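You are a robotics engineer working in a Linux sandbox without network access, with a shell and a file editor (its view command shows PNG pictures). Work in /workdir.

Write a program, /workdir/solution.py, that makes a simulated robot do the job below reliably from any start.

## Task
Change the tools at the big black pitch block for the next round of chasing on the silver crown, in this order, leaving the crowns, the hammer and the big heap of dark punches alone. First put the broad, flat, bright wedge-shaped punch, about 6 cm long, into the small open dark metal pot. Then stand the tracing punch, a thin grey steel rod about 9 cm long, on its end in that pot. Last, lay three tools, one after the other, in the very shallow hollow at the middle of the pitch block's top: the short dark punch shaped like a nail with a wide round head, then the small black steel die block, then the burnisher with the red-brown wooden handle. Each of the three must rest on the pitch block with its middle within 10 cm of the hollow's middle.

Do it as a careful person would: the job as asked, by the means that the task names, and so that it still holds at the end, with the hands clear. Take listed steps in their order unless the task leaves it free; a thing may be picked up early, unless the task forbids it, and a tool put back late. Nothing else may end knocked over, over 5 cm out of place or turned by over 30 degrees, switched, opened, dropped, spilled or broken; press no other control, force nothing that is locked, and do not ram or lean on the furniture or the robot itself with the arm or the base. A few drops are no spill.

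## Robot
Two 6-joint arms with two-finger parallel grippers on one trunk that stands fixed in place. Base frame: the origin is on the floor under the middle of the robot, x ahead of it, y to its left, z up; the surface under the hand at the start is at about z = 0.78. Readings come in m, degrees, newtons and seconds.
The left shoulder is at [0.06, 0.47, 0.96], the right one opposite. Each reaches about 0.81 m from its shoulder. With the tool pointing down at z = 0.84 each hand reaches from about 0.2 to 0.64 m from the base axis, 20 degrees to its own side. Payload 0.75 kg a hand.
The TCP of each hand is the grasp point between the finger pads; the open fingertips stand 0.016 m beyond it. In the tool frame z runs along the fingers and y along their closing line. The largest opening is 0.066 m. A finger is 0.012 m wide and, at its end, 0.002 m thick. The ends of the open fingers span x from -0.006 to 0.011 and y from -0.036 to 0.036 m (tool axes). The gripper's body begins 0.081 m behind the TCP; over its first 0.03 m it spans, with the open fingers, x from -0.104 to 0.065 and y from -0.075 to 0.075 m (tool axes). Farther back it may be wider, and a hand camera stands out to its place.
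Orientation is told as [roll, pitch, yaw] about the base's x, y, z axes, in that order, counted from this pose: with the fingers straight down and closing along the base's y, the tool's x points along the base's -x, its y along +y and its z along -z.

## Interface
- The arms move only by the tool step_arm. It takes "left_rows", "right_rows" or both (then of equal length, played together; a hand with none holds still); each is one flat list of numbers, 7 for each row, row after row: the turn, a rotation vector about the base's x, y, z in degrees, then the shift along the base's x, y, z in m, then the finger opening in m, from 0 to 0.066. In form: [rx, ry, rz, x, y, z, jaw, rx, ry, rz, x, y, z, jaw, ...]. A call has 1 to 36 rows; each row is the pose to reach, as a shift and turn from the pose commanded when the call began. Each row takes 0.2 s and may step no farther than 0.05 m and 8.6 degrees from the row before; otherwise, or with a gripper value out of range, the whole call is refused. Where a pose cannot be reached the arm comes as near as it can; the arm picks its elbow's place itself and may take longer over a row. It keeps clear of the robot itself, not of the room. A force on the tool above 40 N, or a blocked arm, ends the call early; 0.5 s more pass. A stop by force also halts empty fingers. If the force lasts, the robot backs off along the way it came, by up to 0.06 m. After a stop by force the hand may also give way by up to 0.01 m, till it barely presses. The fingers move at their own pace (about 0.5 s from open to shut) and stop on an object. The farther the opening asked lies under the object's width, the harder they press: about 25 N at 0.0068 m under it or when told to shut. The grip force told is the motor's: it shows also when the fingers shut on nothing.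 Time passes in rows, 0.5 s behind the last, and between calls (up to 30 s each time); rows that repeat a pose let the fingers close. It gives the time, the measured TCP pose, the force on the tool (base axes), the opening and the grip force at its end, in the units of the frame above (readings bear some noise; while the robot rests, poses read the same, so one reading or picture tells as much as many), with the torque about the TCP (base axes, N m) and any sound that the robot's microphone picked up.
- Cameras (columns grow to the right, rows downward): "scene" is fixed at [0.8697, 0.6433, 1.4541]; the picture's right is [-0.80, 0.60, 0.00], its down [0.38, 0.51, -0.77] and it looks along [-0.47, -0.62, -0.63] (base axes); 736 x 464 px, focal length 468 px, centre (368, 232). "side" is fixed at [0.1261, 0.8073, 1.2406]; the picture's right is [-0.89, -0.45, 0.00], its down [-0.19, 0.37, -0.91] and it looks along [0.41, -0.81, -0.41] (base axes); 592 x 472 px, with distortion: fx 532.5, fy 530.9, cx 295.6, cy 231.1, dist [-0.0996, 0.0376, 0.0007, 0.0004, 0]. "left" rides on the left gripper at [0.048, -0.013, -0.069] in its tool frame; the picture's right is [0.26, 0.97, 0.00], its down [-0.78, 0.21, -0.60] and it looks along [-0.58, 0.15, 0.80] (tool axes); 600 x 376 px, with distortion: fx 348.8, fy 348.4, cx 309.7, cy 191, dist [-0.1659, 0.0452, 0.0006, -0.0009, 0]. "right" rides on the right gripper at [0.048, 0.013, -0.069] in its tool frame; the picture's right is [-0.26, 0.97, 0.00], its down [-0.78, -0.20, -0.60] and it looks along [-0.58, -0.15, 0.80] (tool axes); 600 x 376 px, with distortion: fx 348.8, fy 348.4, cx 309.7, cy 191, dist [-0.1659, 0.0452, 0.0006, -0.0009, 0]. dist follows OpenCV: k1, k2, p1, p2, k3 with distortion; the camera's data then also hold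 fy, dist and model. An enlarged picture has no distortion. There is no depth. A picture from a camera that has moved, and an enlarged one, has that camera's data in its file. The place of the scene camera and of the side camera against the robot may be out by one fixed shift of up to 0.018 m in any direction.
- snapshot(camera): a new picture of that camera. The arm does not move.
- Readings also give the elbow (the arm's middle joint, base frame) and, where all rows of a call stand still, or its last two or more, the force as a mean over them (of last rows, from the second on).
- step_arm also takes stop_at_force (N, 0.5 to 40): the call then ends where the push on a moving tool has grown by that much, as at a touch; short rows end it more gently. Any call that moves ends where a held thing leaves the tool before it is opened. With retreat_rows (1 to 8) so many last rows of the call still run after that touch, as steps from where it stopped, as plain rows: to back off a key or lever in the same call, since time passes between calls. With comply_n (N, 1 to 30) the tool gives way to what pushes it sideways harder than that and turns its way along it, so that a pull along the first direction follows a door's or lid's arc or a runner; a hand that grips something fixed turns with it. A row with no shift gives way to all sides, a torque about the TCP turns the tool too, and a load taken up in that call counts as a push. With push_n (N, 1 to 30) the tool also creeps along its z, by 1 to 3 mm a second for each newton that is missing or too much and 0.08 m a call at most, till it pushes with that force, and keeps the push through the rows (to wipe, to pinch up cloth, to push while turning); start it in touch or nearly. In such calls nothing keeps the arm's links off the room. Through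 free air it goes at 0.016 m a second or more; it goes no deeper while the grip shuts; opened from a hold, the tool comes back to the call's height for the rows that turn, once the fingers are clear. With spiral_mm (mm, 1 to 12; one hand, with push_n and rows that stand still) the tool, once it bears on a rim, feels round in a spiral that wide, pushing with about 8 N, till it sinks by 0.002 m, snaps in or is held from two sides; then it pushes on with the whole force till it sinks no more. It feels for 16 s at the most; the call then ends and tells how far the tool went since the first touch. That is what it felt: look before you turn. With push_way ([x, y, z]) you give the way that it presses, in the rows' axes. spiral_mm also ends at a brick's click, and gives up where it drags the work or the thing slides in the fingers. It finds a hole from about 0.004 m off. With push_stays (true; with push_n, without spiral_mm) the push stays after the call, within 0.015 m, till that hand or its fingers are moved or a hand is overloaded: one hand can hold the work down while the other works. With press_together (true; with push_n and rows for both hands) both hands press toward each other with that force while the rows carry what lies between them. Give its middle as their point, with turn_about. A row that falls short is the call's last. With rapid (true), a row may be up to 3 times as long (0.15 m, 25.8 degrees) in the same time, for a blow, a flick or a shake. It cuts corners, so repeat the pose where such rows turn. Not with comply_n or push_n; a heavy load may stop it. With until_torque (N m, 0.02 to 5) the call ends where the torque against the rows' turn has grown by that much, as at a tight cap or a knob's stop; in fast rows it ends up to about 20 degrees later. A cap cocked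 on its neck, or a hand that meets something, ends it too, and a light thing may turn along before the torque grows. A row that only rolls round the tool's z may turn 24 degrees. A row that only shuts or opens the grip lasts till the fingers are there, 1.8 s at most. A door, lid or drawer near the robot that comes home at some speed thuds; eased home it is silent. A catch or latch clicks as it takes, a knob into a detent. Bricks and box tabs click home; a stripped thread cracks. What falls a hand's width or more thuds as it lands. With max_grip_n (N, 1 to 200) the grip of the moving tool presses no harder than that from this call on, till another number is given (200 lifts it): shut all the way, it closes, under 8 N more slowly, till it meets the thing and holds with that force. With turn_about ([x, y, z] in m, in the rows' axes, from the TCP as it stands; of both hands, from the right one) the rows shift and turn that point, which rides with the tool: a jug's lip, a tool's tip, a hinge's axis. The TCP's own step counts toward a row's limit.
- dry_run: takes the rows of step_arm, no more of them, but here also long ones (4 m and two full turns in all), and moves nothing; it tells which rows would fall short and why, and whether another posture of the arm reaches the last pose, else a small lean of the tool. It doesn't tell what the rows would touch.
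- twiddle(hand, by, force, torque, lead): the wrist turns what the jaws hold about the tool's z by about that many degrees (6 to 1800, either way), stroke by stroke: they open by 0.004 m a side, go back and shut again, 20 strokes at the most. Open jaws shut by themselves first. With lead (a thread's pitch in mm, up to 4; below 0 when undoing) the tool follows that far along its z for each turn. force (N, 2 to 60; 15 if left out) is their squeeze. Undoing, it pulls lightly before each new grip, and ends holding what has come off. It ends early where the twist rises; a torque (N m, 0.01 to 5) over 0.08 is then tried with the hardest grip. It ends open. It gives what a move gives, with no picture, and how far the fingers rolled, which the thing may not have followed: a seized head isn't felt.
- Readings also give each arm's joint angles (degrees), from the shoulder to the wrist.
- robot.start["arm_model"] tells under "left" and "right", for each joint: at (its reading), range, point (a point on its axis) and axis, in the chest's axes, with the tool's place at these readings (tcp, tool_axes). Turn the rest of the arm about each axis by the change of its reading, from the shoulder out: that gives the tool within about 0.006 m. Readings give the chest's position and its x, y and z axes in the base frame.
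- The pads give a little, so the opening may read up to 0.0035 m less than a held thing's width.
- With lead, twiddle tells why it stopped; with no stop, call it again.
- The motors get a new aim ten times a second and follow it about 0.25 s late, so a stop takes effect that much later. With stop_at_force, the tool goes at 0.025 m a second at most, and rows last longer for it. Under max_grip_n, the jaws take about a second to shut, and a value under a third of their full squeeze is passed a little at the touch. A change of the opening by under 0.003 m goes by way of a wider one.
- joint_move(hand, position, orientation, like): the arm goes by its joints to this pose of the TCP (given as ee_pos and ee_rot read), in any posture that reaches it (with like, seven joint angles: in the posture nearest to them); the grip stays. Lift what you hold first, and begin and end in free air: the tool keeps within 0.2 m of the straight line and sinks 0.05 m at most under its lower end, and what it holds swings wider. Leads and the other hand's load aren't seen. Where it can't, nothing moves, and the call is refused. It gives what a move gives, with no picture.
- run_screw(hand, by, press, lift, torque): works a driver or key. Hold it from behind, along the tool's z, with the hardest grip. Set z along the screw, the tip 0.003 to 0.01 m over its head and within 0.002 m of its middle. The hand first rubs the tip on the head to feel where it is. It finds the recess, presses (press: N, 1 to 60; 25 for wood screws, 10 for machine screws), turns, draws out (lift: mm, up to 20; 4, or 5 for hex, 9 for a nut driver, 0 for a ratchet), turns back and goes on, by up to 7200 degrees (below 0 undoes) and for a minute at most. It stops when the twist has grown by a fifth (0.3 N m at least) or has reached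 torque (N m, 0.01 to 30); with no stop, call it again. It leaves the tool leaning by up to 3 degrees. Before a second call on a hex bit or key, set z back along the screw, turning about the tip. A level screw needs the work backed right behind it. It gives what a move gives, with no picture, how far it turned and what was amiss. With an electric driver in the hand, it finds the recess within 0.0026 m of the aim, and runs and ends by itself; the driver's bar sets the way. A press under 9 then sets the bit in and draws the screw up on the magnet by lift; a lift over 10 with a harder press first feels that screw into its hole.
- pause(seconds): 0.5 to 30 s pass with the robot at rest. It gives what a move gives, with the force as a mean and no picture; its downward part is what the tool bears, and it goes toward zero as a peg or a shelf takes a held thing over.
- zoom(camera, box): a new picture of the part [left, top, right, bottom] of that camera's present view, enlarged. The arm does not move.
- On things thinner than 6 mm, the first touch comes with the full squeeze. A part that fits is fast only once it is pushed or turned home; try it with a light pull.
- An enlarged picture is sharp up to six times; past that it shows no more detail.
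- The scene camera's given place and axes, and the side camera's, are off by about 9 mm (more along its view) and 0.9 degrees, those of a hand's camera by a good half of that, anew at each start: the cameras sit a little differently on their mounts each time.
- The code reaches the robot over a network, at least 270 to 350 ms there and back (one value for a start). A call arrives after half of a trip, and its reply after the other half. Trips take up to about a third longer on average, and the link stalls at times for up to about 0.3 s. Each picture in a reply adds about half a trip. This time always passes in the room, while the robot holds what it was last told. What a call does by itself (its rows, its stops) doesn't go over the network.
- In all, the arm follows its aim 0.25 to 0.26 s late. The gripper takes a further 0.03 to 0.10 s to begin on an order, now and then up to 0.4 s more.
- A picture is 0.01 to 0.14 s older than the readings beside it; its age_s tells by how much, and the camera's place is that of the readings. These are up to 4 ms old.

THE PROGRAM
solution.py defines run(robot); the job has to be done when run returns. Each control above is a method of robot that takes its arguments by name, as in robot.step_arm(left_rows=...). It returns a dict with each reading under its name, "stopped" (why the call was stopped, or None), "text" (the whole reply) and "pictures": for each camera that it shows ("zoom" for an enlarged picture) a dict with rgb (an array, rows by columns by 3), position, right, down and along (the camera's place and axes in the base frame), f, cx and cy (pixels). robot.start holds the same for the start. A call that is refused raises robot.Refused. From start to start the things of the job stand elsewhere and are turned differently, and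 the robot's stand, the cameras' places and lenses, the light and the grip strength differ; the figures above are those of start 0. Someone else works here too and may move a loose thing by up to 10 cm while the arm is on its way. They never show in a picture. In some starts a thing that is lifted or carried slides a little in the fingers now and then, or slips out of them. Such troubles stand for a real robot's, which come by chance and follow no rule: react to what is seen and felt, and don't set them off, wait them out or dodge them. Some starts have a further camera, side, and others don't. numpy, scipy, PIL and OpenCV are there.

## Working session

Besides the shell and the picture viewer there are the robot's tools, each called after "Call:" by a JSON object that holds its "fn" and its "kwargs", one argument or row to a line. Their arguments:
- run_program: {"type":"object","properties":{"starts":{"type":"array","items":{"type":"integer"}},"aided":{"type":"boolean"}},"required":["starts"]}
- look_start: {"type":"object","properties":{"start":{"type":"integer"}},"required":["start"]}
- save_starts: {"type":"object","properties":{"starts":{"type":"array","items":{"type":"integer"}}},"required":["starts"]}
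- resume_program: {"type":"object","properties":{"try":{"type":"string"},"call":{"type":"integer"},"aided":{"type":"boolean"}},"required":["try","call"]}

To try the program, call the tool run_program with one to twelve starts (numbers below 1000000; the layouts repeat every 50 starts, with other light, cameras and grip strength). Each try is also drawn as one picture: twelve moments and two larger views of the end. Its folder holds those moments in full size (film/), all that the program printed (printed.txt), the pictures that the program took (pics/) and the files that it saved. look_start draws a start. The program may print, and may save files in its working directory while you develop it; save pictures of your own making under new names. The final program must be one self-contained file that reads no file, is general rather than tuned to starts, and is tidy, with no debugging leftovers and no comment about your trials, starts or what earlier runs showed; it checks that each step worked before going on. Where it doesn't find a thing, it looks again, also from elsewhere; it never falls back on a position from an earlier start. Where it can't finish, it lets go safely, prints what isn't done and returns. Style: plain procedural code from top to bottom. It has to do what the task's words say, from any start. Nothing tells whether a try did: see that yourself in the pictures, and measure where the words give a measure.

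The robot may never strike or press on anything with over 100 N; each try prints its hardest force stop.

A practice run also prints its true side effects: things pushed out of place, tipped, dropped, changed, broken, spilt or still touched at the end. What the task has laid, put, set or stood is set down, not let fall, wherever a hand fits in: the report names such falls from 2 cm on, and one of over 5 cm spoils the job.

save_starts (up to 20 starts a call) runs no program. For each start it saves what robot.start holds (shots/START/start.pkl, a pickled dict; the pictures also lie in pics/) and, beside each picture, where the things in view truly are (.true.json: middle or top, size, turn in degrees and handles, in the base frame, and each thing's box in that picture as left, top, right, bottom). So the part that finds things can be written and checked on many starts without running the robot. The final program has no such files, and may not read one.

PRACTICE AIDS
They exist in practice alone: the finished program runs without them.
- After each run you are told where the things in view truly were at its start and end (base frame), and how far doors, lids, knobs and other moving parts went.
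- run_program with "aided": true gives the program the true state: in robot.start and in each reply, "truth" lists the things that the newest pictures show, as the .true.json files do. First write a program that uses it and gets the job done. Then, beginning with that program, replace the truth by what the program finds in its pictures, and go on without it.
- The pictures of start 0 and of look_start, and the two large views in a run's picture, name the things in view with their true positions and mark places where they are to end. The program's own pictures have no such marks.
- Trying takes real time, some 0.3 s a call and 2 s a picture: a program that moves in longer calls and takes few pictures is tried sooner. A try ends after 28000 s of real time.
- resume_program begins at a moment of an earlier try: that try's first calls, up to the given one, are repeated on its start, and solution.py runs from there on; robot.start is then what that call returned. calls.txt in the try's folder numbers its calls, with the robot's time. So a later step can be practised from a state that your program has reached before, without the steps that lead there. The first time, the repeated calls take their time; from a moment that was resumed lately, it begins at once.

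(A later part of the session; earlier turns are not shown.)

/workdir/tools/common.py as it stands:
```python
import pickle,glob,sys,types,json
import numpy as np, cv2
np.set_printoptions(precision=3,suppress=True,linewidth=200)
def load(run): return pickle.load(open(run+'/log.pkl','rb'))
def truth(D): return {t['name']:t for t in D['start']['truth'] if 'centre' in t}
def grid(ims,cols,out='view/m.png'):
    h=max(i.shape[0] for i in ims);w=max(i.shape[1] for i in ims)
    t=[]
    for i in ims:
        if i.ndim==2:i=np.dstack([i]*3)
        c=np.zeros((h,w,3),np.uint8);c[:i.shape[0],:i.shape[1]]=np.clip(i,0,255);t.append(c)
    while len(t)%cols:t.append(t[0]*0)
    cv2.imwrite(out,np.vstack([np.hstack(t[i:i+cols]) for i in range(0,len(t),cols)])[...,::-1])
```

```bash
cd /workdir && cat src/a_motion.py src/c_plan.py
```

```text
"""Changes the chasing tools at the pitch block: two punches into the pot, three tools into the hollow."""
from types import SimpleNamespace

import cv2
import numpy as np
from scipy import ndimage
from scipy.optimize import least_squares, minimize
from scipy.spatial import cKDTree
from scipy.spatial.transform import Rotation

UP = np.array([0.0, 0.0, 1.0])
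TOOL_DOWN = np.diag([-1.0, 1.0, -1.0])
TOOL_AHEAD = np.array([[0.0, 0.0, 1.0], [0.0, 1.0, 0.0], [-1.0, 0.0, 0.0]])
JOINT_LOW = np.array([-120.0, 12.0, 16.0, -125.0, 14.0, -168.0])
JOINT_HIGH = np.array([120.0, 150.0, 150.0, 125.0, 119.0, 168.0])
JAW_OPEN = 0.066
FINGERTIP = np.array([0.0025, 0.0, 0.016])
FEEL_STEP = 0.0025


# ---------------------------------------------------------------- arms

def turn(names, *degrees):
    """Rotation matrices for turns about the named axes, each about the axis as turned so far."""
    result = np.eye(3)
    for name, angle in zip(names, degrees):
        i = "xyz".index(name)
        j, k = (i + 1) % 3, (i + 2) % 3
        cos, sin = np.cos(np.radians(angle)), np.sin(np.radians(angle))
        step = np.zeros(np.shape(angle) + (3, 3))
        step[..., i, i], step[..., j, j], step[..., k, k], step[..., k, j], step[..., j, k] = 1, cos, cos, sin, -sin
        result = result @ step
    return result


def turned(axes, vectors):
    return (axes @ np.asarray(vectors)[..., None])[..., 0]


def back(axes):
    return np.swapaxes(axes, -1, -2)


def length(vectors):
    return np.linalg.norm(vectors, axis=-1)


def combinations(*choices):
    return [grid.ravel() for grid in np.meshgrid(*choices, indexing="ij")]


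def tool_axes(heading, tilt, roll=0.0):
    """Fingers tilted from straight down toward a heading, then rolled about themselves."""
    return turn("zyz", heading, -np.asarray(tilt), roll) @ TOOL_DOWN


def forward(arm, q):
    """TCP and tool axes for the angles q = (heading, upper arm's rise, elbow's bend, forearm roll, wrist pitch, roll)."""
    upper = turn("zy", q[..., 0], -q[..., 1])
    fore = upper @ turn("y", q[..., 2])
    axes = fore @ turn("xyx", q[..., 3], q[..., 4], q[..., 5]) @ TOOL_AHEAD
    return arm.shoulder + arm.links[0] * upper[..., 0] + arm.links[1] * fore[..., 0] + arm.links[2] * axes[..., 2], axes


def inverse(arm, pos, axes):
    """The angles that reach these poses with the elbow up and the wrist bent down."""
    upper, fore, hand = arm.links
    wrist = pos - hand * axes[..., 2] - arm.shoulder
    span = length(wrist)
    heading = np.degrees(np.arctan2(wrist[..., 1], wrist[..., 0]))
    bend = np.arccos(np.clip((span ** 2 - upper ** 2 - fore ** 2) / (2 * upper * fore), -1, 1))
    rise = np.degrees(np.arcsin(wrist[..., 2] / span) + np.arctan2(fore * np.sin(bend), upper + fore * np.cos(bend)))
    bend = np.degrees(bend)
    m = back(turn("zy", heading, bend - rise)) @ axes @ TOOL_AHEAD.T
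    wrist_angles = np.degrees([np.arctan2(m[..., 1, 0], -m[..., 2, 0]), np.arccos(np.clip(m[..., 0, 0], -1, 1)),
                               np.arctan2(m[..., 0, 1], m[..., 0, 2])])
    return np.stack([heading, rise, bend, *wrist_angles], -1)


def joint_margin(q):
    return np.minimum(q - JOINT_LOW, JOINT_HIGH - q).min(-1)


def make_arm(robot, name):
    """An arm's state. Its errors are six joint offsets, then the turn and the shift of its camera; calibrate finds them."""
    model, pic = robot.start["arm_model"][name], robot.start["pictures"][name]
    shoulder, elbow, wrist = (np.array(model["point"][i]) for i in (1, 3, 5))
    arm = SimpleNamespace(robot=robot, name=name, side=1 if name == "left" else -1, shoulder=shoulder + robot.start["chest position"],
                          links=length([elbow - shoulder, wrist - elbow, model["tcp"] - wrist]), errors=np.zeros(12),
                          jaw=JAW_OPEN, held=None)
    read_arm(arm, robot.start)
    arm.camera_axes = arm.axes.T @ np.array([pic["right"], pic["down"], pic["along"]]).T
    arm.camera_told = arm.axes.T @ (pic["position"] - arm.pos)
    arm.camera_pos = arm.camera_told
    command_present_pose(arm)
    return arm


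def read_arm(arm, reply):
    axes = turn("zyx", *reply[arm.name + "_ee_rot"][::-1]) @ TOOL_DOWN
    arm.told = inverse(arm, np.array(reply[arm.name + "_ee_pos"]), axes)
    arm.width = reply[arm.name + "_grip_width"]
    arm.push = reply[arm.name + "_ft_force"][2]
    correct_arm(arm)


def correct_arm(arm):
    arm.q = arm.told + arm.errors[:6]
    arm.pos, arm.axes = forward(arm, arm.q)


def command_present_pose(arm):
    """Rows count from the pose last commanded, so that pose has to be a known one."""
    arm.sent = arm.told.copy()
    pos, axes = forward(arm, arm.sent)
    angles = Rotation.from_matrix(axes @ TOOL_DOWN).as_euler("xyz", degrees=True)
    read_arm(arm, arm.robot.joint_move(hand=arm.name, position=pos.tolist(), orientation=angles.tolist()))


def send(arm, aims, jaw):
    """Plays joint aims as rows. Returns whether all of them ran."""
    for first in range(0, len(aims), 36):
        part = aims[first:first + 36]
        (pos, axes), (from_pos, from_axes) = forward(arm, part), forward(arm, arm.sent)
        spin = Rotation.from_matrix(axes @ from_axes.T).as_rotvec(degrees=True)
        rows = np.c_[spin, pos - from_pos, np.full(len(pos), jaw)]
        reply = arm.robot.step_arm(**{arm.name + "_rows": rows.ravel().tolist()})
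        read_arm(arm, reply)
        arm.jaw, arm.sent = jaw, part[-1]
        if reply["stopped"] or any("out of reach" in key for key in reply):
            print("The %s arm stopped: %s" % (arm.name, reply["stopped"] or "out of reach"))
            command_present_pose(arm)
            return False
    return True


def friction_lead(arm, q, way):
    """How far each joint's aim must lie ahead of it for it to move the given way, in degrees."""
    reach = length((forward(arm, q)[0] - arm.shoulder)[:2])
    return np.where(way > 0, [0.14, 0.05 + 4.3 * reach, 0.0, 0.15, 0.3, 0.15], [-0.14, reach - 0.4, -0.75, -0.25, -0.45, -0.15])


def follow(arm, path, jaw=None, step=0.035):
    """Runs through joint angles in rows of at most one step, making up for the joints' friction."""
    aims, at = [arm.sent], arm.q
    for q in path:
        moving = np.abs(q - at) > 0.1
        aims.append(np.where(moving, q - arm.errors[:6] + friction_lead(arm, q, q - at), aims[-1]))
        at = np.where(moving, q, at)
    aims = np.array(aims)
    pos, axes = forward(arm, aims)
    spin = np.degrees(Rotation.from_matrix(axes[1:] @ back(axes[:-1])).magnitude())
    cost = np.max([length(np.diff(pos, axis=0)) / step, spin / 7.0, np.abs(np.diff(aims, axis=0)).max(1) / 9.0], 0)
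    time = np.r_[0, np.cumsum(cost + 1e-6)]
    ticks = np.linspace(0, time[-1], int(time[-1]) + 2)[1:]
    rows = np.array([np.interp(ticks, time, aims[:, j]) for j in range(6)]).T
    return send(arm, np.r_[rows, rows[-1:]], arm.jaw if jaw is None else jaw)


def go_straight(arm, pos, axes, jaw=None, step=0.02):
    share = np.linspace(0, 1, 11)[1:, None]
    spin = Rotation.from_matrix(axes @ arm.axes.T).as_rotvec()
    path = inverse(arm, arm.pos + share * (pos - arm.pos), Rotation.from_rotvec(share * spin).as_matrix() @ arm.axes)
    return follow(arm, np.clip(path, JOINT_LOW - 4, JOINT_HIGH + 4), jaw, step)


def set_jaw(arm, jaw):
    return send(arm, np.array([arm.sent] * 4), jaw)


def feel_down(arm, pos, axes, above, beyond):
    """Lowers the tool in small steps till it bears on something near a pose, and eases off. Returns whether it does.

    The shoulder does the lowering and no joint turns back, so friction stays the same and a halt means a touch.
    """
    goal, wrist = inverse(arm, pos, axes), pos - arm.links[2] * axes[:, 2] - arm.shoulder
    swing = wrist * wrist[2] - UP * (wrist @ wrist)
    step = inverse(arm, pos - FEEL_STEP * swing / swing[2], axes) - goal
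    run_up = goal - np.outer(above / FEEL_STEP + np.arange(3, -1, -1), step)
    if not (go_straight(arm, *forward(arm, run_up[0]), step=0.012) and follow(arm, run_up[1:], step=0.012)):
        return False
    heights, pushes = [arm.pos[2] - pos[2]], [arm.push]
    while heights[-1] > -beyond:
        if not send(arm, (arm.sent + step)[None], arm.jaw):
            return abs(arm.pos[2] - pos[2]) < 2 * FEEL_STEP
        heights.append(arm.pos[2] - pos[2])
        pushes.append(arm.push)
        halted = len(heights) > 3 and heights[-4] - heights[-1] < 0.0015
        if halted or (pushes[-1] - np.median(pushes[:-1]) > 6 and heights[-2] - heights[-1] < 0.001):
            lost = np.sum(1 + np.diff(heights[-4:]) / FEEL_STEP)
            send(arm, (arm.sent - (lost + 1) * step)[None], arm.jaw)
            return heights[-1] < above + 2 * FEEL_STEP
    return False


# ---------------------------------------------------------------- room for the hand

HAND_BODY = np.transpose(combinations([-0.104, -0.05, 0.01, 0.065], [-0.075, -0.025, 0.025, 0.075], [-0.081, -0.15]))
HAND_BODY = np.r_[HAND_BODY, [[0.052, 0, -0.06]]]


def fingertip_corners(jaw):
    return FINGERTIP + np.transpose(combinations([-0.005, 0.005], [-jaw / 2 - 0.002, jaw / 2 + 0.002], [0]))


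def carried(pos, axes, points):
    """Points that ride with the tool, in the base frame."""
    return pos[..., None, :] + points @ back(axes)


def held_points(held):
    return held.pos + surface_points(held.name) @ held.axes.T


def hand_points(arm):
    """The outermost points of a hand and its load, in the tool frame."""
    return np.r_[HAND_BODY, fingertip_corners(JAW_OPEN), held_points(arm.held) if arm.held else np.zeros((0, 3))]


def surface_points(name):
    rings = SHAPES[name]
    if name == "burnisher":
        rings = np.r_[rings, [rings[-1] * (0, 0.2, 0.2) + (0.078, 0, -0.005)]]
    steps = [np.linspace(a, b, int(length(a[0] - b[0]) / 0.008) + 2) for a, b in zip(rings[:-1, ::2], rings[1:, ::2])]
    return np.concatenate(steps).reshape(-1, 3)


def headroom(job, points):
    """How far the lowest of some points stays above the block, the pot with its punches, and flat things on the bench."""
    if job.block is None:
        return points[..., 2].min(-1) - 0.87
    roof = np.where(inside_block(job.block, points) > -0.012, 0.859, 0.802)
    if "pot" in job.things:
        roof = np.where(length(points[..., :2] - job.things["pot"].pose[:2]) < 0.055, 0.865, roof)
    return (points[..., 2] - roof).min(-1)


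def obstacles(job, near, but):
    """Points on the block's sides and on the loose things around a place."""
    angles = np.arange(0, 360, 2.0)
    radii = np.interp(angles, np.linspace(0, 360, len(BLOCK_RADII)), BLOCK_RADII)[:, None] - BLOCK_INSETS[:4]
    clouds = [placed(turn("z", angles)[:, None, :, 0] * radii[..., None] + BLOCK_LEVELS[:4, None] * UP, job.block).reshape(-1, 3), job.specks]
    clouds += [placed(surface_points(name), thing.pose) for name, thing in job.things.items() if name != but]
    clouds += [job.things["pot"].pose[:3] + stance.points for stance in job.potted.values()]
    points = np.concatenate(clouds)
    return points[length(points - near) < 0.2]


def hand_gap(pos, axes, jaw, points):
    """How far the fingers and the hand's body stay from obstacle points."""
    x, y, z = np.moveaxis((points - pos[..., None, :]) @ axes, -1, 0)
    behind = FINGERTIP[2] - z
    outside = lambda *sides: length(np.maximum(np.stack(sides, -1), 0)) + np.minimum(np.max(sides, 0), 0)
    fingers = outside(-behind, np.abs(x - FINGERTIP[0]) - 0.005 - 0.25 * behind, np.abs(y) - jaw / 2 - 0.002 - 0.45 * behind, behind - 0.1)
    body = outside(z + 0.081, x - 0.065, -0.104 - x, np.abs(y) - 0.075, -0.25 - z)
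    return np.minimum(fingers, body - 0.005).min(-1, initial=1.0)


def shortfall(value, wanted, least):
    """A cost that is nil from the wanted value up, 1 at the least one, and endless below it."""
    return np.where(value < least, np.inf, (np.maximum(wanted - value, 0) / (wanted - least)) ** 2)


def reach_cost(arm, *poses):
    """The cost of some poses that follow each other closely: joints need room, and a stretched arm reads false forces."""
    qs = np.array([inverse(arm, pos, axes) for pos, axes in poses])
    cost = shortfall(joint_margin(qs).min(0), 14, 0) + 3 * shortfall(qs[..., 2].min(0), 42, JOINT_LOW[2])
    return np.where(np.ptp(qs, axis=0).max(-1) < 90, cost, np.inf)


def hand_cost(job, pos, axes, jaw, points):
    return (3 * shortfall(hand_gap(pos, axes, jaw, points), 0.018, 0.002)
            + shortfall(headroom(job, carried(pos, axes, HAND_BODY)), 0.02, 0.002))


def cheapest(costs, count):
    order = np.argsort(costs)[:count]
    return order[np.isfinite(costs[order])]


def travel(job, arm, pos, axes, jaw=None):
    """Goes up, across and down to a pose, as high as the hand and its load need."""
    points, share = hand_points(arm), np.linspace(0, 1, 31)[:, None]

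    def upright(at, at_axes):
        lift = np.clip(0.88 - carried(at, at_axes, points)[:, 2].min(), 0, 0.11)
        return np.clip(inverse(arm, at + share[::5] * lift * UP, at_axes), JOINT_LOW - 4, JOINT_HIGH + 4)

    rise, sink = upright(arm.pos, arm.axes), upright(pos, axes)[::-1]
    for bump in range(0, 33, 2):
        across = rise[-1] + share * (sink[0] - rise[-1]) + np.sin(np.pi * share) * [0, bump, 0, 0, 0, 0]
        room = headroom(job, carried(*forward(arm, across), points))
        if room.min() >= min(room[0], room[-1], 0.025) - 0.003:
            break
    return follow(arm, np.r_[rise[1:], across[1:], sink[1:]], jaw, 0.025 if arm.held else 0.04)


def park(job, arm):
    """Takes an arm to its own side, clear of the bench and of the other arm."""
    pos = arm.shoulder + (0.27, -0.03 * arm.side, 0.08)
    if length(arm.pos - pos) > 0.03:
        travel(job, arm, pos, tool_axes(0, 10))


def free_way(job, arm):
    park(job, job.arms[arm is job.arms[0]])


def facing(arm, target, distance, axes, loaded):
    """The TCP from which the camera sees a target between the open fingers, or clear above loaded ones."""
    sight = (-0.28, 0.07 * arm.side, 0.96) if loaded else (-0.45, 0.12 * arm.side, 0.885)
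    return target - axes @ (distance * np.array(sight) + arm.camera_pos)


def viewpoint(job, arm, target, distance, roll=None):
    """The cost and the pose of the best place from which the hand's camera looks steeply at a target."""
    outward = np.degrees(np.arctan2(*(target - arm.shoulder)[1::-1]))
    heading, tilt, rolls = combinations(outward + np.arange(-60, 61, 20), np.arange(-20, 56, 7.5), np.arange(-160, 181, 20))
    axes = tool_axes(heading, tilt, rolls)
    pos = facing(arm, target, distance, axes, arm.held)
    q, steepness = inverse(arm, pos, axes), (pos + axes @ arm.camera_pos - target)[:, 2] / distance
    cost = (5 * (1 - steepness) + np.abs(q - arm.q).max(-1) / 150 + shortfall(joint_margin(q), 12, 0)
            + shortfall(headroom(job, carried(pos, axes, hand_points(arm))), 0.04, 0.02)
            + shortfall(length(pos[:, :2]), 0.33, 0.27) + (0 if roll is None else np.abs(q[:, 5] - roll) / 25))
    best = np.argmin(cost)
    return cost[best], pos[best], axes[best]


def look_at(job, arm, target, distance, roll=None):
    """Takes a view of a target, from farther off where there is no room. Returns None if it is out of reach."""
    for farther in (0, 0.06, 0.14):
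        cost, pos, axes = viewpoint(job, arm, np.array(target), distance + farther, roll)
        if np.isfinite(cost):
            free_way(job, arm)
            travel(job, arm, pos, axes, None if arm.held else JAW_OPEN)
            return take_view(arm)
    return None
```

```bash
cd /workdir && cat src/b_vision.py
```

```text
# ---------------------------------------------------------------- shapes

BENCH = 0.78
HOLLOW = 0.843
BLOCK_TOP = 0.851
POT_RADIUS, POT_HEIGHT, POT_DEPTH = 0.031, 0.055, 0.051
ROUND = [(1, 0.2), (0.85, 0.57), (0.57, 0.85), (0.2, 1)]
SQUARE = [(1, 0.65), (0.75, 1)]
BLOCK_RADII = np.array([201, 200, 196, 194, 196, 200, 206, 215, 226, 240, 259, 274, 270, 254, 245, 243, 246, 254, 262,
                        274, 290, 304, 308, 301, 290, 276, 264, 238, 208, 196, 199, 207, 207, 206, 205, 204, 201]) / 1000
BLOCK_INSETS, BLOCK_LEVELS = np.array([0, 0.0005, 0.005, 0.016, 0.034, 0.06]), np.array([BENCH, 0.803, 0.815, 0.83, 0.841, BLOCK_TOP])


def loft(sections, corners, droop=0.0):
    """A lying tool's surface as rings of points, from (place along it, half width, half height) in mm; its tip is at +x."""
    ring = np.array([(a * y, b * z) for y, z in corners for a in (-1, 1) for b in (-1, 1)])
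    rings = np.array([np.c_[np.full(len(ring), x), ring * (w, h)] for x, w, h in sections]) / 1000
    return rings @ turn("y", droop).T


def pot_rings():
    """The pot's outside about the middle of its rim."""
    rim = turn("z", np.arange(0, 360, 10))[:, :, 0] * (POT_RADIUS + 0.002)
    return np.array([rim, rim - POT_HEIGHT * UP])


def block_rings():
    """The pitch block as upright sections that run outward from the middle of its hollow."""
    radii = np.c_[BLOCK_RADII[:, None] - BLOCK_INSETS, np.zeros(len(BLOCK_RADII))]
    spokes = turn("z", np.linspace(0, 360, len(BLOCK_RADII)))[:, None, :, 0]
    return spokes * radii[..., None] + np.r_[BLOCK_LEVELS, HOLLOW][:, None] * UP


SHAPES = {
    "pot": pot_rings(),
    "broad punch": loft([(-31, 6, 2.5), (-29, 9.5, 4.5), (-27, 7.5, 3), (-3, 6.8, 3), (12, 8.6, 2), (31, 9.3, 0.7)], SQUARE, 2),
    "tracing punch": loft([(-40, 3, 2.5), (-38, 5.3, 4.5), (-35, 4, 3), (15, 3.9, 3), (40, 3, 1)], SQUARE, 2),
    "nail punch": loft([(-14.5, 2, 2), (-12.8, 5.5, 5.5), (-10.5, 7.6, 7.6), (-7.5, 3.5, 3.5), (5, 3.5, 3.5), (14.5, 1.7, 1.7)], ROUND, 12),
    "die block": loft([(-11.5, 8.3, 6.8), (-10.3, 9.5, 8), (10.3, 9.5, 8), (11.5, 8.3, 6.8)], SQUARE),
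    "burnisher": loft([(-78.5, 5, 5), (-73, 10, 10), (-48, 10, 10), (2, 7, 7)], ROUND, 3),
}
# Weights of the logarithms of red, green and blue that tell a thing from the pitch.
TINTS = {"broad punch": (-8, 18, -10), "tracing punch": (-8, 18, -10), "nail punch": (3, 7, -10), "die block": (4, 8, -12),
         "burnisher": (2.5, -2.5, 0)}


def placed(rings, pose):
    """Points of a shape at pose = (x, y, z, yaw); the pose of a leaning punch also tells how steeply its tip points down."""
    return rings @ turn("zy", *pose[3:]).T + pose[:3]


def inside_block(block, points):
    """How far points lie inside the block's outline, seen from above; below zero outside it."""
    offset = points[..., :2] - block[:2]
    angle = np.degrees(np.arctan2(offset[..., 1], offset[..., 0])) - block[3]
    return np.interp(angle % 360, np.linspace(0, 360, len(BLOCK_RADII)), BLOCK_RADII) - length(offset)


def in_hollow(block, points):
    return (np.abs((points[..., :2] - block[:2]) @ turn("z", block[3])[:2, :2]) < (0.045, 0.085)).all(-1)


def ground(block, points):
    """The height of the bench or the block under points."""
    if block is None:
        return np.full(points.shape[:-1], BENCH)
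    return np.where(in_hollow(block, points), HOLLOW, np.interp(inside_block(block, points), BLOCK_INSETS, BLOCK_LEVELS))


# ---------------------------------------------------------------- pictures

def take_view(arm):
    return make_view(arm, arm.robot.snapshot(camera=arm.name)["pictures"][arm.name])


def make_view(arm, pic):
    """A hand camera's picture with the joint readings that go with it."""
    axes = np.array([pic["right"], pic["down"], pic["along"]]).T @ arm.camera_axes.T
    view = SimpleNamespace(arm=arm, told=inverse(arm, pic["position"] - axes @ arm.camera_told, axes), jaw=arm.width,
                           rgb=pic["rgb"].astype(np.float32), dist=np.array(pic["dist"]) * [1, 1, 0, 0, 0],
                           matrix=np.array([[pic["f"], 0, pic["cx"] - 0.5], [0, pic["fy"], pic["cy"] - 0.5], [0, 0, 1]]))
    correct_view(view)
    return view


def camera_pose(arm, told, errors):
    pos, axes = forward(arm, told + errors[:6])
    return pos + axes @ (arm.camera_pos + errors[9:] / 1000), axes @ turn("xyz", *errors[6:9]) @ arm.camera_axes


def correct_view(view):
    """Brings a view's camera pose up to date with the calibration, and masks the fingers out."""
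    view.pos, view.axes = camera_pose(view.arm, view.told, view.arm.errors)
    pos, axes = forward(view.arm, view.told + view.arm.errors[:6])
    hidden = sum(fill(project(view, pos + finger_rings(view.jaw, side) @ axes.T), view.rgb.shape[:2]) for side in (-1, 1))
    view.clear = 1 - cv2.dilate((hidden > 0).astype(np.float32), disc(6))


def finger_rings(jaw, side):
    return FINGERTIP + np.array([[(x * (0.005 + 0.25 * b), side * (jaw / 2 + y * (0.002 + 0.45 * b)), -b) for x in (-1, 1) for y in (0, 1)]
                                 for b in np.arange(0, 0.075, 0.01)])


def project(view, points):
    """Pixels of points; those behind or far beside the camera land outside the picture."""
    local = (points - view.pos) @ view.axes
    flat = np.clip(local[..., :2] / np.maximum(local[..., 2:], 1e-6), -3, 3)
    r2 = np.minimum((flat ** 2).sum(-1, keepdims=True), 2.0)
    return flat * (1 + view.dist[0] * r2 + view.dist[1] * r2 ** 2) * np.diag(view.matrix)[:2] + view.matrix[:2, 2]


def onto(view, points, z):
    """Where the camera's lines of sight through these points meet a level plane."""
    return view.pos[:2] + (points[..., :2] - view.pos[:2]) * (z - view.pos[2]) / (points[..., 2:] - view.pos[2])


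def sample(view, image, points, beyond=0.0):
    return cv2.remap(image, project(view, points).astype(np.float32), None, cv2.INTER_LINEAR, borderValue=beyond)


def level_grid(centre, half, z, cell):
    steps = np.arange(-half, half, cell)
    return np.stack(np.broadcast_arrays(centre[0] + steps, centre[1] + steps[:, None], z), -1)


def disc(radius):
    size = 2 * max(int(round(radius)), 1) + 1
    return cv2.getStructuringElement(cv2.MORPH_ELLIPSE, (size, size))


def fill(rings, size):
    """The silhouette of a shape whose rings are given in pixels."""
    fine = (np.clip(rings, -3000, 3000) * 2 + 0.5) * 16
    canvas = np.zeros(np.multiply(size, 2), np.uint8)
    for pair in np.concatenate([fine[:-1], fine[1:]], 1).astype(np.int32):
        cv2.fillConvexPoly(canvas, cv2.convexHull(pair), 255, cv2.LINE_8, 4)
    return cv2.resize(canvas, tuple(size[::-1]), interpolation=cv2.INTER_AREA).astype(np.float32) / 255


def lightness(view):
    """Brightness as a share of the bench's."""
    grey = view.rgb.mean(-1)
    return grey / max(float(np.percentile(grey, 95)), 140.0)


def cue(view, name, on_block):
    """How much each pixel looks like the thing: the tint of its steel or wood, or plain darkness against the bench."""
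    if on_block or name == "burnisher":
        return np.log(view.rgb + 8) @ np.float32(TINTS[name])
    grey = view.rgb.mean(-1) + 8
    return -np.log(np.maximum(grey, 0.3 * cv2.GaussianBlur(cv2.dilate(grey, np.ones((41, 41))), (0, 0), 10))) / 0.7


def bare(block, view, on_block):
    """Which pixels show the block's top, or else may show the bench."""
    if block is None:
        return view.clear > 0.99
    covered = fill(project(view, placed(block_rings(), block)), view.clear.shape)
    return view.clear * (cv2.erode(covered, disc(6)) if on_block else 1 - cv2.dilate(covered, disc(4))) > 0.99


def likeness(shape, image):
    """The correlation of a silhouette with a cue, lessened where the cue's contrast is faint."""
    if len(shape) < 20:
        return 0.0
    shape, image = shape - shape.mean(), image - image.mean()
    return float(shape @ image / (np.sqrt((shape @ shape) * (image @ image + 0.012 * len(image))) + 1e-9))


def fit_silhouette(view, image, shape_at, start, steps, cost=lambda values: 0.0):
    """Varies the values that place a shape till it covers the cue best.

    The result tells the likeness, the values, the share of the shape's place that is in sight, and the likeness
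    over wider surroundings, which is low where the match is only a piece of something larger.
    """
    points = shape_at(start)
    band = min(0.005 * view.matrix[0, 0] / length(points.mean((0, 1)) - view.pos), 12)
    pixels = project(view, points).reshape(-1, 2)
    low = np.clip(pixels.min(0) - 3 * band - 4, -40, 700).astype(int)
    size = (np.clip(pixels.max(0) + 3 * band + 4, -39, 701).astype(int) - low)[::-1]
    image = cv2.warpAffine(image, np.c_[np.eye(2), -low], tuple(size[::-1].tolist()), flags=cv2.INTER_NEAREST, borderValue=np.nan)
    clear = np.isfinite(image)
    draw = lambda values: fill(project(view, shape_at(values)) - low, size)
    around = lambda shape, width: cv2.dilate(shape, disc(width)) > 0.5
    near = around(draw(start), band) & clear
    result = minimize(lambda values: cost(values) - likeness(draw(values)[near], image[near]), start, method="Nelder-Mead",
                      options=dict(initial_simplex=np.r_[[start], start + steps], maxfev=25 * len(start), xatol=1, fatol=4e-4))
    shape = draw(result.x)
    wide = around(shape, 2.5 * band) & clear
    return SimpleNamespace(score=-result.fun, pose=result.x, seen=clear[around(shape, band / 2)].sum() / max(around(shape, band / 2).sum(), 1),
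                           alone=likeness(shape[wide], image[wide]), view=view)


def likely_poses(view, image, rings, grid, count):
    """The best matches of a lying shape's silhouette on a level grid, over all yaws."""
    plan = sample(view, image, grid, np.nan)
    weight = (np.isfinite(plan) & (length(grid - view.pos) < 0.6)).astype(np.float32)
    if weight.sum() < 50:
        return []
    plan, cell, middle = np.nan_to_num(plan - np.nanmean(plan)) * weight, grid[0, 1, 0] - grid[0, 0, 0], np.median(grid[weight > 0], 0)
    offset = (rings[..., 0].max() + rings[..., 0].min()) / 2 * np.array([1, 0, 0])
    best, yaws = np.zeros_like(plan), np.zeros_like(plan)
    for yaw in np.arange(0, 180, min(0.8 / np.ptp(rings[..., 0]), 30)):
        outline = (onto(view, placed(rings - offset, np.r_[middle, yaw]), middle[2]) - middle[:2]) / cell
        half = int(min(np.abs(outline).max(), 70) + 0.005 / cell) + 1
        shape = fill(outline + half, (2 * half + 1,) * 2)
        near = cv2.dilate((shape > 0.3).astype(np.float32), disc(0.005 / cell))
        count_near, count_in, sum_near, sum_in, squares = (
            cv2.filter2D(a, -1, b, borderType=cv2.BORDER_CONSTANT) + 1e-3
            for a, b in ((weight, near), (weight, shape), (plan, near), (plan, shape), (plan * plan, near)))
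        spread = (count_in - count_in ** 2 / count_near) * (squares - sum_near ** 2 / count_near + 0.012 * count_near)
        score = (sum_in - count_in * sum_near / count_near) / np.sqrt(np.maximum(spread, 1e-3))
        score = np.where((count_in > 0.7 * shape.sum()) & (count_near > 0.6 * near.sum()), score * (count_near / near.sum()) ** 0.5, 0)
        yaws, best = np.where(score > best, yaw, yaws), np.maximum(score, best)
    peaks = np.argwhere((best == ndimage.maximum_filter(best, int(0.8 * np.ptp(rings[..., 0]) / cell))) & (best > 0.35))
    peaks = sorted(map(tuple, peaks), key=lambda peak: -best[peak])[:count]
    return [[np.r_[grid[peak] - turn("z", yaw) @ offset, yaw] for yaw in (yaws[peak], yaws[peak] + 180)] for peak in peaks]


def fit_lying(view, image, name, starts):
    """Fits a lying thing from the better of some starting poses."""
    rings, z = SHAPES[name], starts[0][2]

    def refine(pose):
        steps = np.array([[0.002, 0, 0, 0], [0, 0.002, 0, 0], [*(pose[:3] - view.pos) * 0.03, 0], [0, 0, 0, 0.25 / np.ptp(rings[..., 0])]])
        return fit_silhouette(view, image, lambda p: placed(rings, p), pose, steps, lambda p: (max(abs(p[2] - z) - 0.014, 0) / 0.03) ** 2)

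    return refine(max(map(refine, starts), key=lambda match: match.score).pose)


def fit_rim(view, middle):
    """Fits the inner edge of the pot's rim. Returns the share of it that was found, and its middle."""
    spokes = turn("z", np.arange(0, 360, 4))[:, :, 0]
    light = cv2.GaussianBlur(np.log(view.rgb.mean(-1) + 10), (0, 0), 0.6)
    z = middle[2]
    for reach in (0.006, 0.004, 0.003):
        points = middle + spokes[:, None] * (POT_RADIUS + np.arange(-reach, reach, 0.0002))[:, None]
        rise = ndimage.gaussian_filter1d(sample(view, light, points), 1.5, axis=1, order=1, mode="nearest")
        first = np.argmax((rise > 0.55 * rise.max(1, keepdims=True)) & (rise >= np.roll(rise, -1, 1)), 1)
        seen = (sample(view, view.clear, points).min(1) > 0.99) & (rise.max(1) > 0.012)
        if seen.sum() < 15:
            return 0.0, middle
        edge = points[np.arange(len(spokes)), first][seen]
        misses = lambda m: length(onto(view, edge, m[2]) - m[:2]) - POT_RADIUS
        middle = least_squares(lambda m: np.r_[misses(m), (m[2] - z) * 0.02], middle, loss="cauchy", f_scale=0.0004).x
    return np.sum(np.abs(misses(middle)) < 0.0009) / len(spokes), middle


def detect(block, view, name, on_block, centre, half):
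    """The matches of a thing within a square of the bench or of the block's top."""
    rings, wide = SHAPES[name], half > 0.08
    z = (BLOCK_TOP if on_block else BENCH) - rings[..., 2].min()
    grid = level_grid(centre, half + 0.6 * np.ptp(rings[..., 0]), z, 0.002 if wide else 0.0012)
    image = np.where(bare(block, view, on_block), cue(view, name, on_block), np.float32("nan"))
    matches = []
    for starts in likely_poses(view, image, rings, grid, 4 if wide else 2):
        if name == "die block":
            starts[1][3] -= 90
        match = fit_lying(view, image, name, starts[:1] if name == "pot" else starts)
        if name == "pot" and match.score > 0.5:
            rims = [fit_rim(view, middle) for middle in (match.pose[:3], starts[0][:3], np.r_[centre[:2], z])]
            match.alone, match.pose[:3] = max(rims, key=lambda rim: rim[0])
        matches.append(match)
    return matches


def find_fingertips(arm, views):
    """Places the camera against the fingertips, which are the pixels that stay dark in all of the open hand's views."""
    grey = np.max([view.rgb.mean(-1) for view in views], 0)
    pixels = np.stack(np.indices(grey.shape)[::-1], -1).reshape(-1, 1, 2).astype(np.float32)
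    flat = cv2.undistortPoints(pixels, views[0].matrix, views[0].dist).reshape(grey.shape + (2,))
    sight = np.dstack([flat, np.ones_like(grey)]) @ arm.camera_axes.T
    sight /= sight[..., 2:]
    labels, _ = ndimage.label(grey < 0.55 * np.percentile(grey, 85))
    tips = []
    for side, corner in ((-1, labels[-100:, :100]), (1, labels[-100:, -100:])):
        finger = sight[labels == np.bincount(corner.ravel(), minlength=2)[1:].argmax() + 1]
        tips.append(finger[np.argmax(finger[:, 0] - 0.5 * side * finger[:, 1])])
    found = FINGERTIP + (0.005, 0, 0) - np.mean(tips, 0) * views[0].jaw / max(tips[1][1] - tips[0][1], 0.01)
    if length(found - arm.camera_told) < 0.014:
        arm.camera_pos = found
    for view in views:
        correct_view(view)


def find_block(views, block=None):
    """Fits the block's outline to the dark parts of the views. Returns the middle of its hollow and its yaw as a pose."""
    darks = [np.tanh((0.55 - lightness(view)) * 8) for view in views]
    if block is None:
        grid, around = level_grid((0.55, 0), 0.6, 0.81, 0.006), level_grid((0, 0), 0.363, 0.81, 0.006)
        weights = [sample(view, view.clear, grid) / length(grid - view.pos) ** 4 for view in views]
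        plan = sum(sample(view, dark, grid) * w for view, dark, w in zip(views, darks, weights)) / (sum(weights) + 2)
        matches = []
        for yaw in range(0, 360, 6):
            inside = inside_block(np.array([0, 0, 0, yaw]), around)
            score = cv2.filter2D(plan, -1, np.sign(inside) * (np.abs(inside) < 0.03), borderType=cv2.BORDER_CONSTANT)
            matches.append((score.max(), *grid.reshape(-1, 3)[score.argmax(), :2], 0, yaw))
        block = np.array(max(matches)[1:])
    rings = block_rings()
    for band in (12, 6):
        draw = lambda view, pose: fill(project(view, placed(rings, pose)) / 2, np.array(view.clear.shape) // 2)
        edges = [(cv2.morphologyEx(draw(view, block), cv2.MORPH_GRADIENT, disc(band)) > 0.5) & (view.clear[::2, ::2] > 0) for view in views]
        misfit = lambda p: -sum(draw(view, np.insert(p, 2, 0))[edge] @ dark[::2, ::2][edge] for view, edge, dark in zip(views, edges, darks))
        start = np.delete(block, 2)
        block = np.insert(minimize(misfit, start, method="Nelder-Mead", options=dict(
            initial_simplex=np.r_[[start], start + np.diag([0.006, 0.006, 2])], maxfev=60)).x, 2, 0)
    return block


def find_specks(block, views):
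    """Points of the small bright things that lie in and around the hollow."""
    grid = level_grid(block, 0.1, HOLLOW, 0.001)
    shine = [cv2.dilate(cv2.morphologyEx(sample(view, np.log(view.rgb[..., :2].mean(-1) + 20), grid), cv2.MORPH_TOPHAT, disc(5)), disc(3))
             for view in views]
    shine = np.ma.masked_array(shine, [sample(view, view.clear, grid) < 0.99 for view in views])
    return grid[(np.ma.median(shine, 0).filled(0) > 0.58) & in_hollow(block, grid)][::8]
```

```bash
cd /workdir && cat src/d_scene.py exp/dbg.py tools/dev.py
```

```text
# ---------------------------------------------------------------- where things are

ERROR_SPREAD = np.array([1.2, 0.8, 0.9, 2.5, 1.6, 2.2, 0.5, 0.5, 0.5, 1.0, 0.7, 1.5])
CLOSE_LOOK = {"pot": 0.2, "broad punch": 0.19, "tracing punch": 0.19, "nail punch": 0.19, "die block": 0.19, "burnisher": 0.25}


def rest_height(job, name, point):
    return float(ground(job.block, point)) - SHAPES[name][..., 2].min()


def off_sight(view, seen, point):
    """How far a point lies from the line of sight through a seen one."""
    return length(np.cross(point[:3] - view.pos, seen[:3] - view.pos)) / length(seen[:3] - view.pos)


def note(job, name, match, gate):
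    """Adds a sighting to a thing's record; a thing that is not where it was gets a new record."""
    thing, view, pose = job.things.get(name), match.view, match.pose
    if thing is None or not thing.sightings or off_sight(view, pose, thing.pose) > gate:
        z = rest_height(job, name, pose[:3])
        thing = job.things[name] = SimpleNamespace(name=name, pose=np.r_[onto(view, pose[:3], z), z, pose[3]], sightings=[])
        job.records.append(thing)
    thing.sightings.append(SimpleNamespace(view=view, score=match.score, place=(pose[:3] - view.pos) @ view.axes,
                                           way=turn("z", pose[3])[:, 0] @ view.axes))


def calibrate(job):
    """Finds the errors of the arms, and the places of the things, with which all lines of sight meet."""
    seen = [[(i, s) for i, thing in enumerate(job.records) for s in thing.sightings if s.view.arm is arm] for arm in job.arms]
    seen = [(np.array([i for i, _ in pairs], int), np.reshape([s.view.told for _, s in pairs], (-1, 6)),
             np.reshape([s.place for _, s in pairs], (-1, 3))) for pairs in seen]
    heights = np.array([rest_height(job, thing.name, thing.pose[:3]) for thing in job.records])
    height_doubts = np.array([0.0008 if ground(job.block, thing.pose[:3]) == BENCH else 0.005 for thing in job.records])
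    range_doubts = np.array([0.012 if thing.name == "pot" else 0.07 for thing in job.records])
    usual = np.array([[-20, 70, 95, 0, 65, 0], [0, 50, 70, 0, 45, 0], [20, 70, 95, 0, 65, 0]])

    def misfit(values):
        places = values[24:].reshape(-1, 3) / 1000
        terms = [(places[:, 2] - heights) / height_doubts]
        for arm, errors, (index, told, local) in zip(job.arms, values[:24].reshape(2, 12), seen):
            pos, axes = camera_pose(arm, told, errors)
            expected, distance = turned(back(axes), places[index] - pos), length(local)[:, None]
            terms += [(expected[:, :2] * local[:, 2:] / expected[:, 2:] - local[:, :2]) / (0.0005 + 0.003 * distance),
                      (length(expected) / distance[:, 0] - 1) / range_doubts[index], errors / ERROR_SPREAD,
                      (forward(arm, usual + errors[:6])[0] - forward(arm, usual)[0]) / 0.007]
        return np.concatenate([term.ravel() for term in terms])

    values = np.concatenate([arm.errors for arm in job.arms] + [thing.pose[:3] * 1000 for thing in job.records])
    for loss in ("soft_l1", "cauchy"):
        values = least_squares(misfit, values, loss=loss, f_scale=2.0, ftol=1e-3, max_nfev=20).x
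    for arm, errors in zip(job.arms, values[:24].reshape(2, 12)):
        arm.errors = errors
        correct_arm(arm)
    for thing, place in zip(job.records, values[24:].reshape(-1, 3) / 1000):
        settle_pose(thing, place)


def settle_pose(thing, place):
    """Sets a thing on its newest line of sight, with its tip the way that most sightings say."""
    ways = []
    for sighting in thing.sightings:
        pos, axes = camera_pose(sighting.view.arm, sighting.view.told, sighting.view.arm.errors)
        ways.append(axes @ sighting.way * sighting.score ** 4 / length(sighting.place))
    sight = axes @ sighting.place / length(sighting.place)
    way = ways[-1] * np.sign(np.sum(ways, 0) @ ways[-1])
    thing.pose = np.r_[pos + sight * (sight @ (place - pos)), np.degrees(np.arctan2(way[1], way[0]))]


def spot_of(job, name, match):
    return onto(match.view, match.pose[:3], rest_height(job, name, match.pose[:3]))


def seek(job, view, name, centre, half):
    """The fair matches of a thing in a view around a place, on the bench or on the block, the best first."""
    if view is None:
        return []
    inside = -np.inf if job.block is None or name == "pot" else inside_block(job.block, np.asarray(centre))
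    grounds = [on_block for on_block in (False, True) if (inside if on_block else -inside) > -half]
    matches = [match for on_block in grounds for match in detect(job.block, view, name, on_block, centre, half)]
    return sorted((match for match in matches if is_fair(name, match, half > 0.08)), key=lambda match: -match.score)


def is_fair(name, match, wide):
    if name == "pot":
        return match.score > 0.5 and match.alone > (0.5 if wide else 0.35)
    return match.score > 0.62 and match.seen > (0.85 if wide else 0.7) and (match.alone > 0.6 or not wide)


def is_another(job, name, match):
    """Whether a match lies on another thing, or another of the steel tools fits it better."""
    if name in ("pot", "burnisher"):
        return False
    middle = match.pose[:3]
    for other, thing in job.things.items():
        if other in ("pot", "burnisher") and min(off_sight(match.view, middle, p) for p in placed(surface_points(other), thing.pose)) < 0.008:
            return True
    rivals = [rival for other in SHAPES if other not in (name, "pot", "burnisher", *job.potted)
              for rival in seek(job, match.view, other, spot_of(job, name, match), 0.015)]
    return any(rival.score > match.score and off_sight(match.view, middle, rival.pose) < 0.025 for rival in rivals)


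def survey(job):
    """Looks over the bench with both hands, calibrates them on what they see, and finds the block and the tools."""
    over_bench, over_block = [], []
    for arm in job.arms[::-1]:
        spots = [(0.44, 0.1, 0), (0.64, 0.1, 0), (0.55, 0.08, 80), (0.48, 0.1, 150), (0.64, 0.1, -80), (0.5, 0.08, -150)]
        views = [look_at(job, arm, (x, arm.shoulder[1] - y * arm.side, BENCH), 0.34, roll * arm.side) for x, y, roll in spots]
        views = [view for view in views if view]
        find_fingertips(arm, views)
        over_bench += views
        spots = [(0.5, 0.04, 0.42, -150), (0.48, 0.05, 0.3, -60), (0.5, 0.0, 0.36, 20)]
        over_block += filter(None, [look_at(job, arm, (x, y * arm.side, BLOCK_TOP), far, roll * arm.side) for x, y, far, roll in spots])
    for names, on_block, views in ((("burnisher", "pot", "nail punch", "die block"), False, over_bench),
                                   (("broad punch", "tracing punch"), True, over_block)):
        for name in names:
            first_sightings(job, name, on_block, views)
        if job.records:
            calibrate(job)
        for view in over_bench + over_block:
            correct_view(view)
        job.block = find_block(over_bench + over_block, job.block)
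    job.specks = find_specks(job.block, over_block)


def first_sightings(job, name, on_block, views):
    """Takes the place at which the most views agree on a thing."""
    matches = [match for view in views for match in
               detect(job.block, view, name, on_block, (0.55, 0 if on_block else view.arm.shoulder[1] * 0.85), 0.27) if is_fair(name, match, True)]
    matches.sort(key=lambda match: -match.score)
    spots = [spot_of(job, name, match) for match in matches]
    groups = [{id(match.view): match for match, at in zip(matches[::-1], spots[::-1]) if length(at - spot) < 0.045} for spot in spots]
    groups = [sorted(group.values(), key=lambda match: -match.score) for group in groups]
    for group in sorted(groups, key=lambda group: -sum(match.score - 0.55 for match in group)):
        if not is_another(job, name, group[0]):
            for match in group:
                note(job, name, match, np.inf)
            return


def see(job, view, name):
    """Finds a thing in a view close to its last place and brings its pose up to date. Returns whether it was there."""
    place = job.things[name].pose
    for match in sorted(seek(job, view, name, place, 0.025), key=lambda match: off_sight(view, match.pose, place) > 0.008):
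        if off_sight(view, match.pose, place) < 0.008 or not is_another(job, name, match):
            note(job, name, match, 0.01)
            calibrate(job)
            return True
    return False


def arm_for(job, place):
    return min(job.arms, key=lambda arm: length(arm.shoulder[:2] - place[:2]))


def search(job, name, last_place, all_over):
    """Looks for a thing around its last place and then, if asked, all over. Returns whether a close look confirmed it."""
    spots = np.transpose(combinations([0.4, 0.62], [-0.55, -0.35, -0.12, 0.12, 0.35, 0.52]))
    spots = spots[np.argsort(length(spots - last_place[:2]))] if all_over else []
    dismissed = np.zeros((0, 2))
    for count, spot in enumerate([last_place[:2], last_place[:2], *spots]):
        arm = arm_for(job, spot)
        view = look_at(job, arm, np.r_[spot, ground(job.block, spot)], 0.3, (-120, 0)[count % 2] * arm.side)
        for match in seek(job, view, name, spot, 0.2)[:3]:
            place = spot_of(job, name, match)
            if length(dismissed - place).min(initial=1) < 0.015 or is_another(job, name, match):
                continue
            close = look_at(job, arm_for(job, place), np.r_[place, match.pose[2]], CLOSE_LOOK[name])
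            for second in seek(job, close, name, place, 0.025)[:1]:
                if (second.alone > 0.6 if name == "pot" else second.score > 0.7) and not is_another(job, name, second):
                    note(job, name, second, 0)
                    calibrate(job)
                    return True
            dismissed = np.r_[dismissed, [place]]
    return False


def head_shows(job, view, head):
    """Whether the bright head of a punch shows against the pot's dark inside, close to a point."""
    pot = job.things["pot"].pose[:3]
    grid = level_grid(pot, POT_RADIUS, pot[2], 0.001)
    mouth = length(grid - pot) < POT_RADIUS - 0.0015
    light = sample(view, np.log(view.rgb.mean(-1) + 10), grid)
    shine = light - cv2.morphologyEx(np.where(mouth, light, light[mouth].min()), cv2.MORPH_OPEN, disc(7))
    return np.sum(shine[mouth & (length(grid[..., :2] - onto(view, head, pot[2])) < 0.012)] > 0.3) > 15


# ======== dev wrapper
import pickle,time,functools,traceback
_run=run
_out=open('trace.txt','w');_print=print
def print(*a,**k): _print(*a,**k,file=_out,flush=True)
_N={'pot':'punch pot','broad punch':'broad punch','tracing punch':'tracing punch','nail punch':'doming punch','die block':'steel die block','burnisher':'burnisher'}
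_log=[];_S=SimpleNamespace(n=0,clock=0,truth={},depth=0,job=None)
def _f(v): return np.array2string(np.asarray(v,float),precision=1,suppress_small=True,max_line_width=300)
def _mm(p): return _f(np.r_[np.array(p[:3])*1000,p[3:]])
def _trace(name,show=lambda r,*a,**k:''):
    fn=globals()[name]
    @functools.wraps(fn)
    def w(*a,**k):
        t=time.process_time();_S.depth+=1
        try: r=fn(*a,**k)
        finally: _S.depth-=1
        try: s=show(r,*a,**k)
        except Exception as e: s='ERR %r'%e
        print('#%3d t%5.0f %s%s -> %s %s (cpu %.1f)'%(_S.n,_S.clock,' '*_S.depth,name,r if isinstance(r,(bool,np.bool_,str)) or r is None else 'obj',s,time.process_time()-t));return r
    globals()[name]=w
def _thing(job,name):
    if name not in job.things: return name+' unknown'
    th=job.things[name];s='%s %s sc %s'%(name,_mm(th.pose),' '.join('%.2f'%x.score for x in th.sightings[-3:]))
    t=_S.truth.get(_N[name])
    return s+_true(name)
def _true(name):
    t=_S.truth.get(_N[name])
    return ' | true %s y%.0f t%.0f #%d'%(_mm(t['centre']),t['yaw'],t.get('tilt',0),t['n']) if t else ''
def _held(arm):
    if not arm.held: return ''
    h=arm.held;w=arm.axes@h.axes[:,0]
    return ' held %s y%.0f t%.0f'%(_mm(arm.pos+arm.axes@h.pos),np.degrees(np.arctan2(w[1],w[0])),-np.degrees(np.arcsin(w[2])))+_true(h.name)
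def _inhand(r):
    for a in _S.job.arms:
        t=a.held and _S.truth.get(_N[a.held.name])
        if t and t['n']==_S.n:
            p,ax=forward(a,inverse(a,np.array(r[a.name+'_ee_pos']),turn('zyx',*r[a.name+'_ee_rot'][::-1])@TOOL_DOWN)+a.errors[:6])
            c=(t['centre']-p)@ax*1000;o=getattr(a.held,'mon',None)
            if o is None or length(c-o)>3.5: print('   INHAND',a.held.name,'#%d'%_S.n,_f(c),'believed',_f(a.held.pos*1000),'w %.1f'%(r[a.name+'_grip_width']*1000),'' if o is None else 'SLID');a.held.mon=c
def _ax(axes):
    z=axes[:,2];return 'tilt %.0f head %.0f y.z %.2f x.z %.2f'%(np.degrees(np.arccos(-z[2])),np.degrees(np.arctan2(z[1],z[0])),axes[2,1],axes[2,0])
def run(robot):
    class W:
        start=robot.start;Refused=robot.Refused
        def __getattr__(s,k):
            fn=getattr(robot,k)
            def call(**kw):
                r=fn(**kw);_S.n+=1;_S.clock=r.get('clock',_S.clock)
                for t in r.get('truth') or []:
                    if 'centre' in t:
                        o=_S.truth.get(t['name']);busy=[_N[a.held.name] for a in (_S.job.arms if _S.job else []) if a.held]
                        if o and t['name'] in _N.values() and t['name'] not in busy and length(np.subtract(t['centre'],o['centre']))>0.009: print('   MOVED',t['name'],'#%d-%d'%(o['n'],_S.n),_mm(o['centre']),_mm(t['centre']),'yaw',o['yaw'],t['yaw'],'tilt',o.get('tilt'),t.get('tilt'))
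                        _S.truth[t['name']]=dict(t,n=_S.n)
                if k=='step_arm' and _S.job: _inhand(r)
                if k in('snapshot','zoom'):
                    _log.append(dict(kind='snap',h=kw['camera'],pic=r['pictures'][kw['camera'] if k=='snapshot' else 'zoom'],tag=str(_S.n),truth=r.get('truth'),zoom=k=='zoom',
                        arms={a.name:dict(errors=a.errors.copy(),width=a.width,camera_pos=a.camera_pos,held=a.held) for a in (_S.job.arms if _S.job else [])}))
                else:
                    _log.append(dict(kind=k,n=_S.n,r={a:b for a,b in r.items() if a not in('pictures',)}))
                    if r.get('stopped'): print('   STOP',_S.n,r['stopped'])
                    if 'sound' in r['text'] or 'hear' in r['text']: print('   SOUND',_S.n,[l for l in r['text'].split('\n') if 'sound' in l or 'hear' in l])
                return r
            return call
    def sv(r,job):
        return '\n'+'\n'.join('      '+_thing(job,n) for n in job.things)+'\n      block %s specks %d errors %s %s'%(_mm(job.block),len(job.specks),_f(job.arms[0].errors),_f(job.arms[1].errors))
    _sv=survey
    def sv2(job): _S.job=job;return _sv(job)
    globals()['survey']=sv2
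    _trace('survey',sv)
    _trace('see',lambda r,job,view,name,*a:_thing(job,name))
    _trace('lies_still',lambda r,job,view,name,*a:_thing(job,name))
    _trace('search',lambda r,job,name,*a:_thing(job,name))
    _trace('plan_pick',lambda r,job,name,*a:'%s %s cost %.1f %s'%(name,r.arm.name,r.cost,_ax(r.axes)))
    _trace('feel_down',lambda r,arm,pos,axes,*a:'aim %s miss %s %s'%(_mm(pos),_mm(arm.pos-pos),_ax(axes))+_held(arm))
    _trace('grasp',lambda r,job,arm,name,*a:'%s w %.1f'%(name,arm.width*1000)+_held(arm))
    _trace('carry',lambda r,job,arm,pos,*a:'aim %s miss %s w %.1f'%(_mm(pos),_mm(arm.pos-pos),arm.width*1000)+_held(arm))
    for n in TRACE:
        if n in globals(): _trace(n)
    if 'STEPS' in globals():
        for i,st in STEPS.items(): STEPS[i]=tuple(globals().get(x.__name__,x) for x in st)
    try: _run(W())
    except Exception: _print('CRASH',traceback.format_exc().split(chr(10))[-2]);print(traceback.format_exc())
    finally:
        pickle.dump(dict(log=_log,start={k:v for k,v in robot.start.items() if k!='text'}),open('log.pkl','wb'))
        print('FINAL',' ; '.join(n[:5]+_true(n) for n in _N))
        print('END clock',_S.clock,'calls',_S.n,'cpu %.0f'%time.process_time())
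TRACE=['put_in_pot','lay_in_hollow','let_go']
import sys;sys.path.insert(0,'tools')
from common import *
import time
for f in sorted(glob.glob('src/*.py')): exec(open(f).read())
NAMES={'pot':'punch pot','broad punch':'broad punch','tracing punch':'tracing punch','nail punch':'doming punch','die block':'steel die block','burnisher':'burnisher'}
class Fake:
    def __init__(s,start): s.start=start
    def joint_move(s,**k): return s.start
def old_views(run):
    D=load(run);rb=Fake(D['start']);arms={h:make_arm(rb,h) for h in('left','right')}
    V=[]
    for l in D['log']:
        if l['kind']=='snap':
            v=make_view(arms[l['h']],l['pic']);v.tag=l['tag'];V.append(v)
    T=truth(D);hol=np.array([t['top'] for t in D['start']['truth'] if t['name']=='pitch block hollow'][0])
    return arms,V,T,hol
def outline(im,m,col=(255,0,0)):
    cs,_=cv2.findContours((m>.5).astype(np.uint8),cv2.RETR_LIST,cv2.CHAIN_APPROX_NONE);im=np.ascontiguousarray(np.clip(im,0,255).astype(np.uint8));cv2.drawContours(im,cs,-1,col,1);return im
def run_views(run):
    """views of a dbg run with the calibration that was current at the time"""
    D=load('runs/'+run);rb=Fake(D['start']);V={}
    for l in D['log']:
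        if l['kind']=='snap' and not l.get('zoom') and l['h'] in('left','right'):
            arm=make_arm(rb,l['h']);a=l['arms'].get(l['h'])
            if a: arm.errors,arm.width,arm.camera_pos,arm.held=a['errors'],a['width'],a['camera_pos'],a['held']
            v=make_view(arm,l['pic']);v.truth={t['name']:t for t in l['truth'] or [] if 'centre' in t};v.tag=l['tag'];V[int(l['tag'])]=v
    hol=[t['top'] for t in D['start'].get('truth',[]) if t['name']=='pitch block hollow']
    return V,(np.r_[hol[0][:2],0,0] if hol else None),D
```

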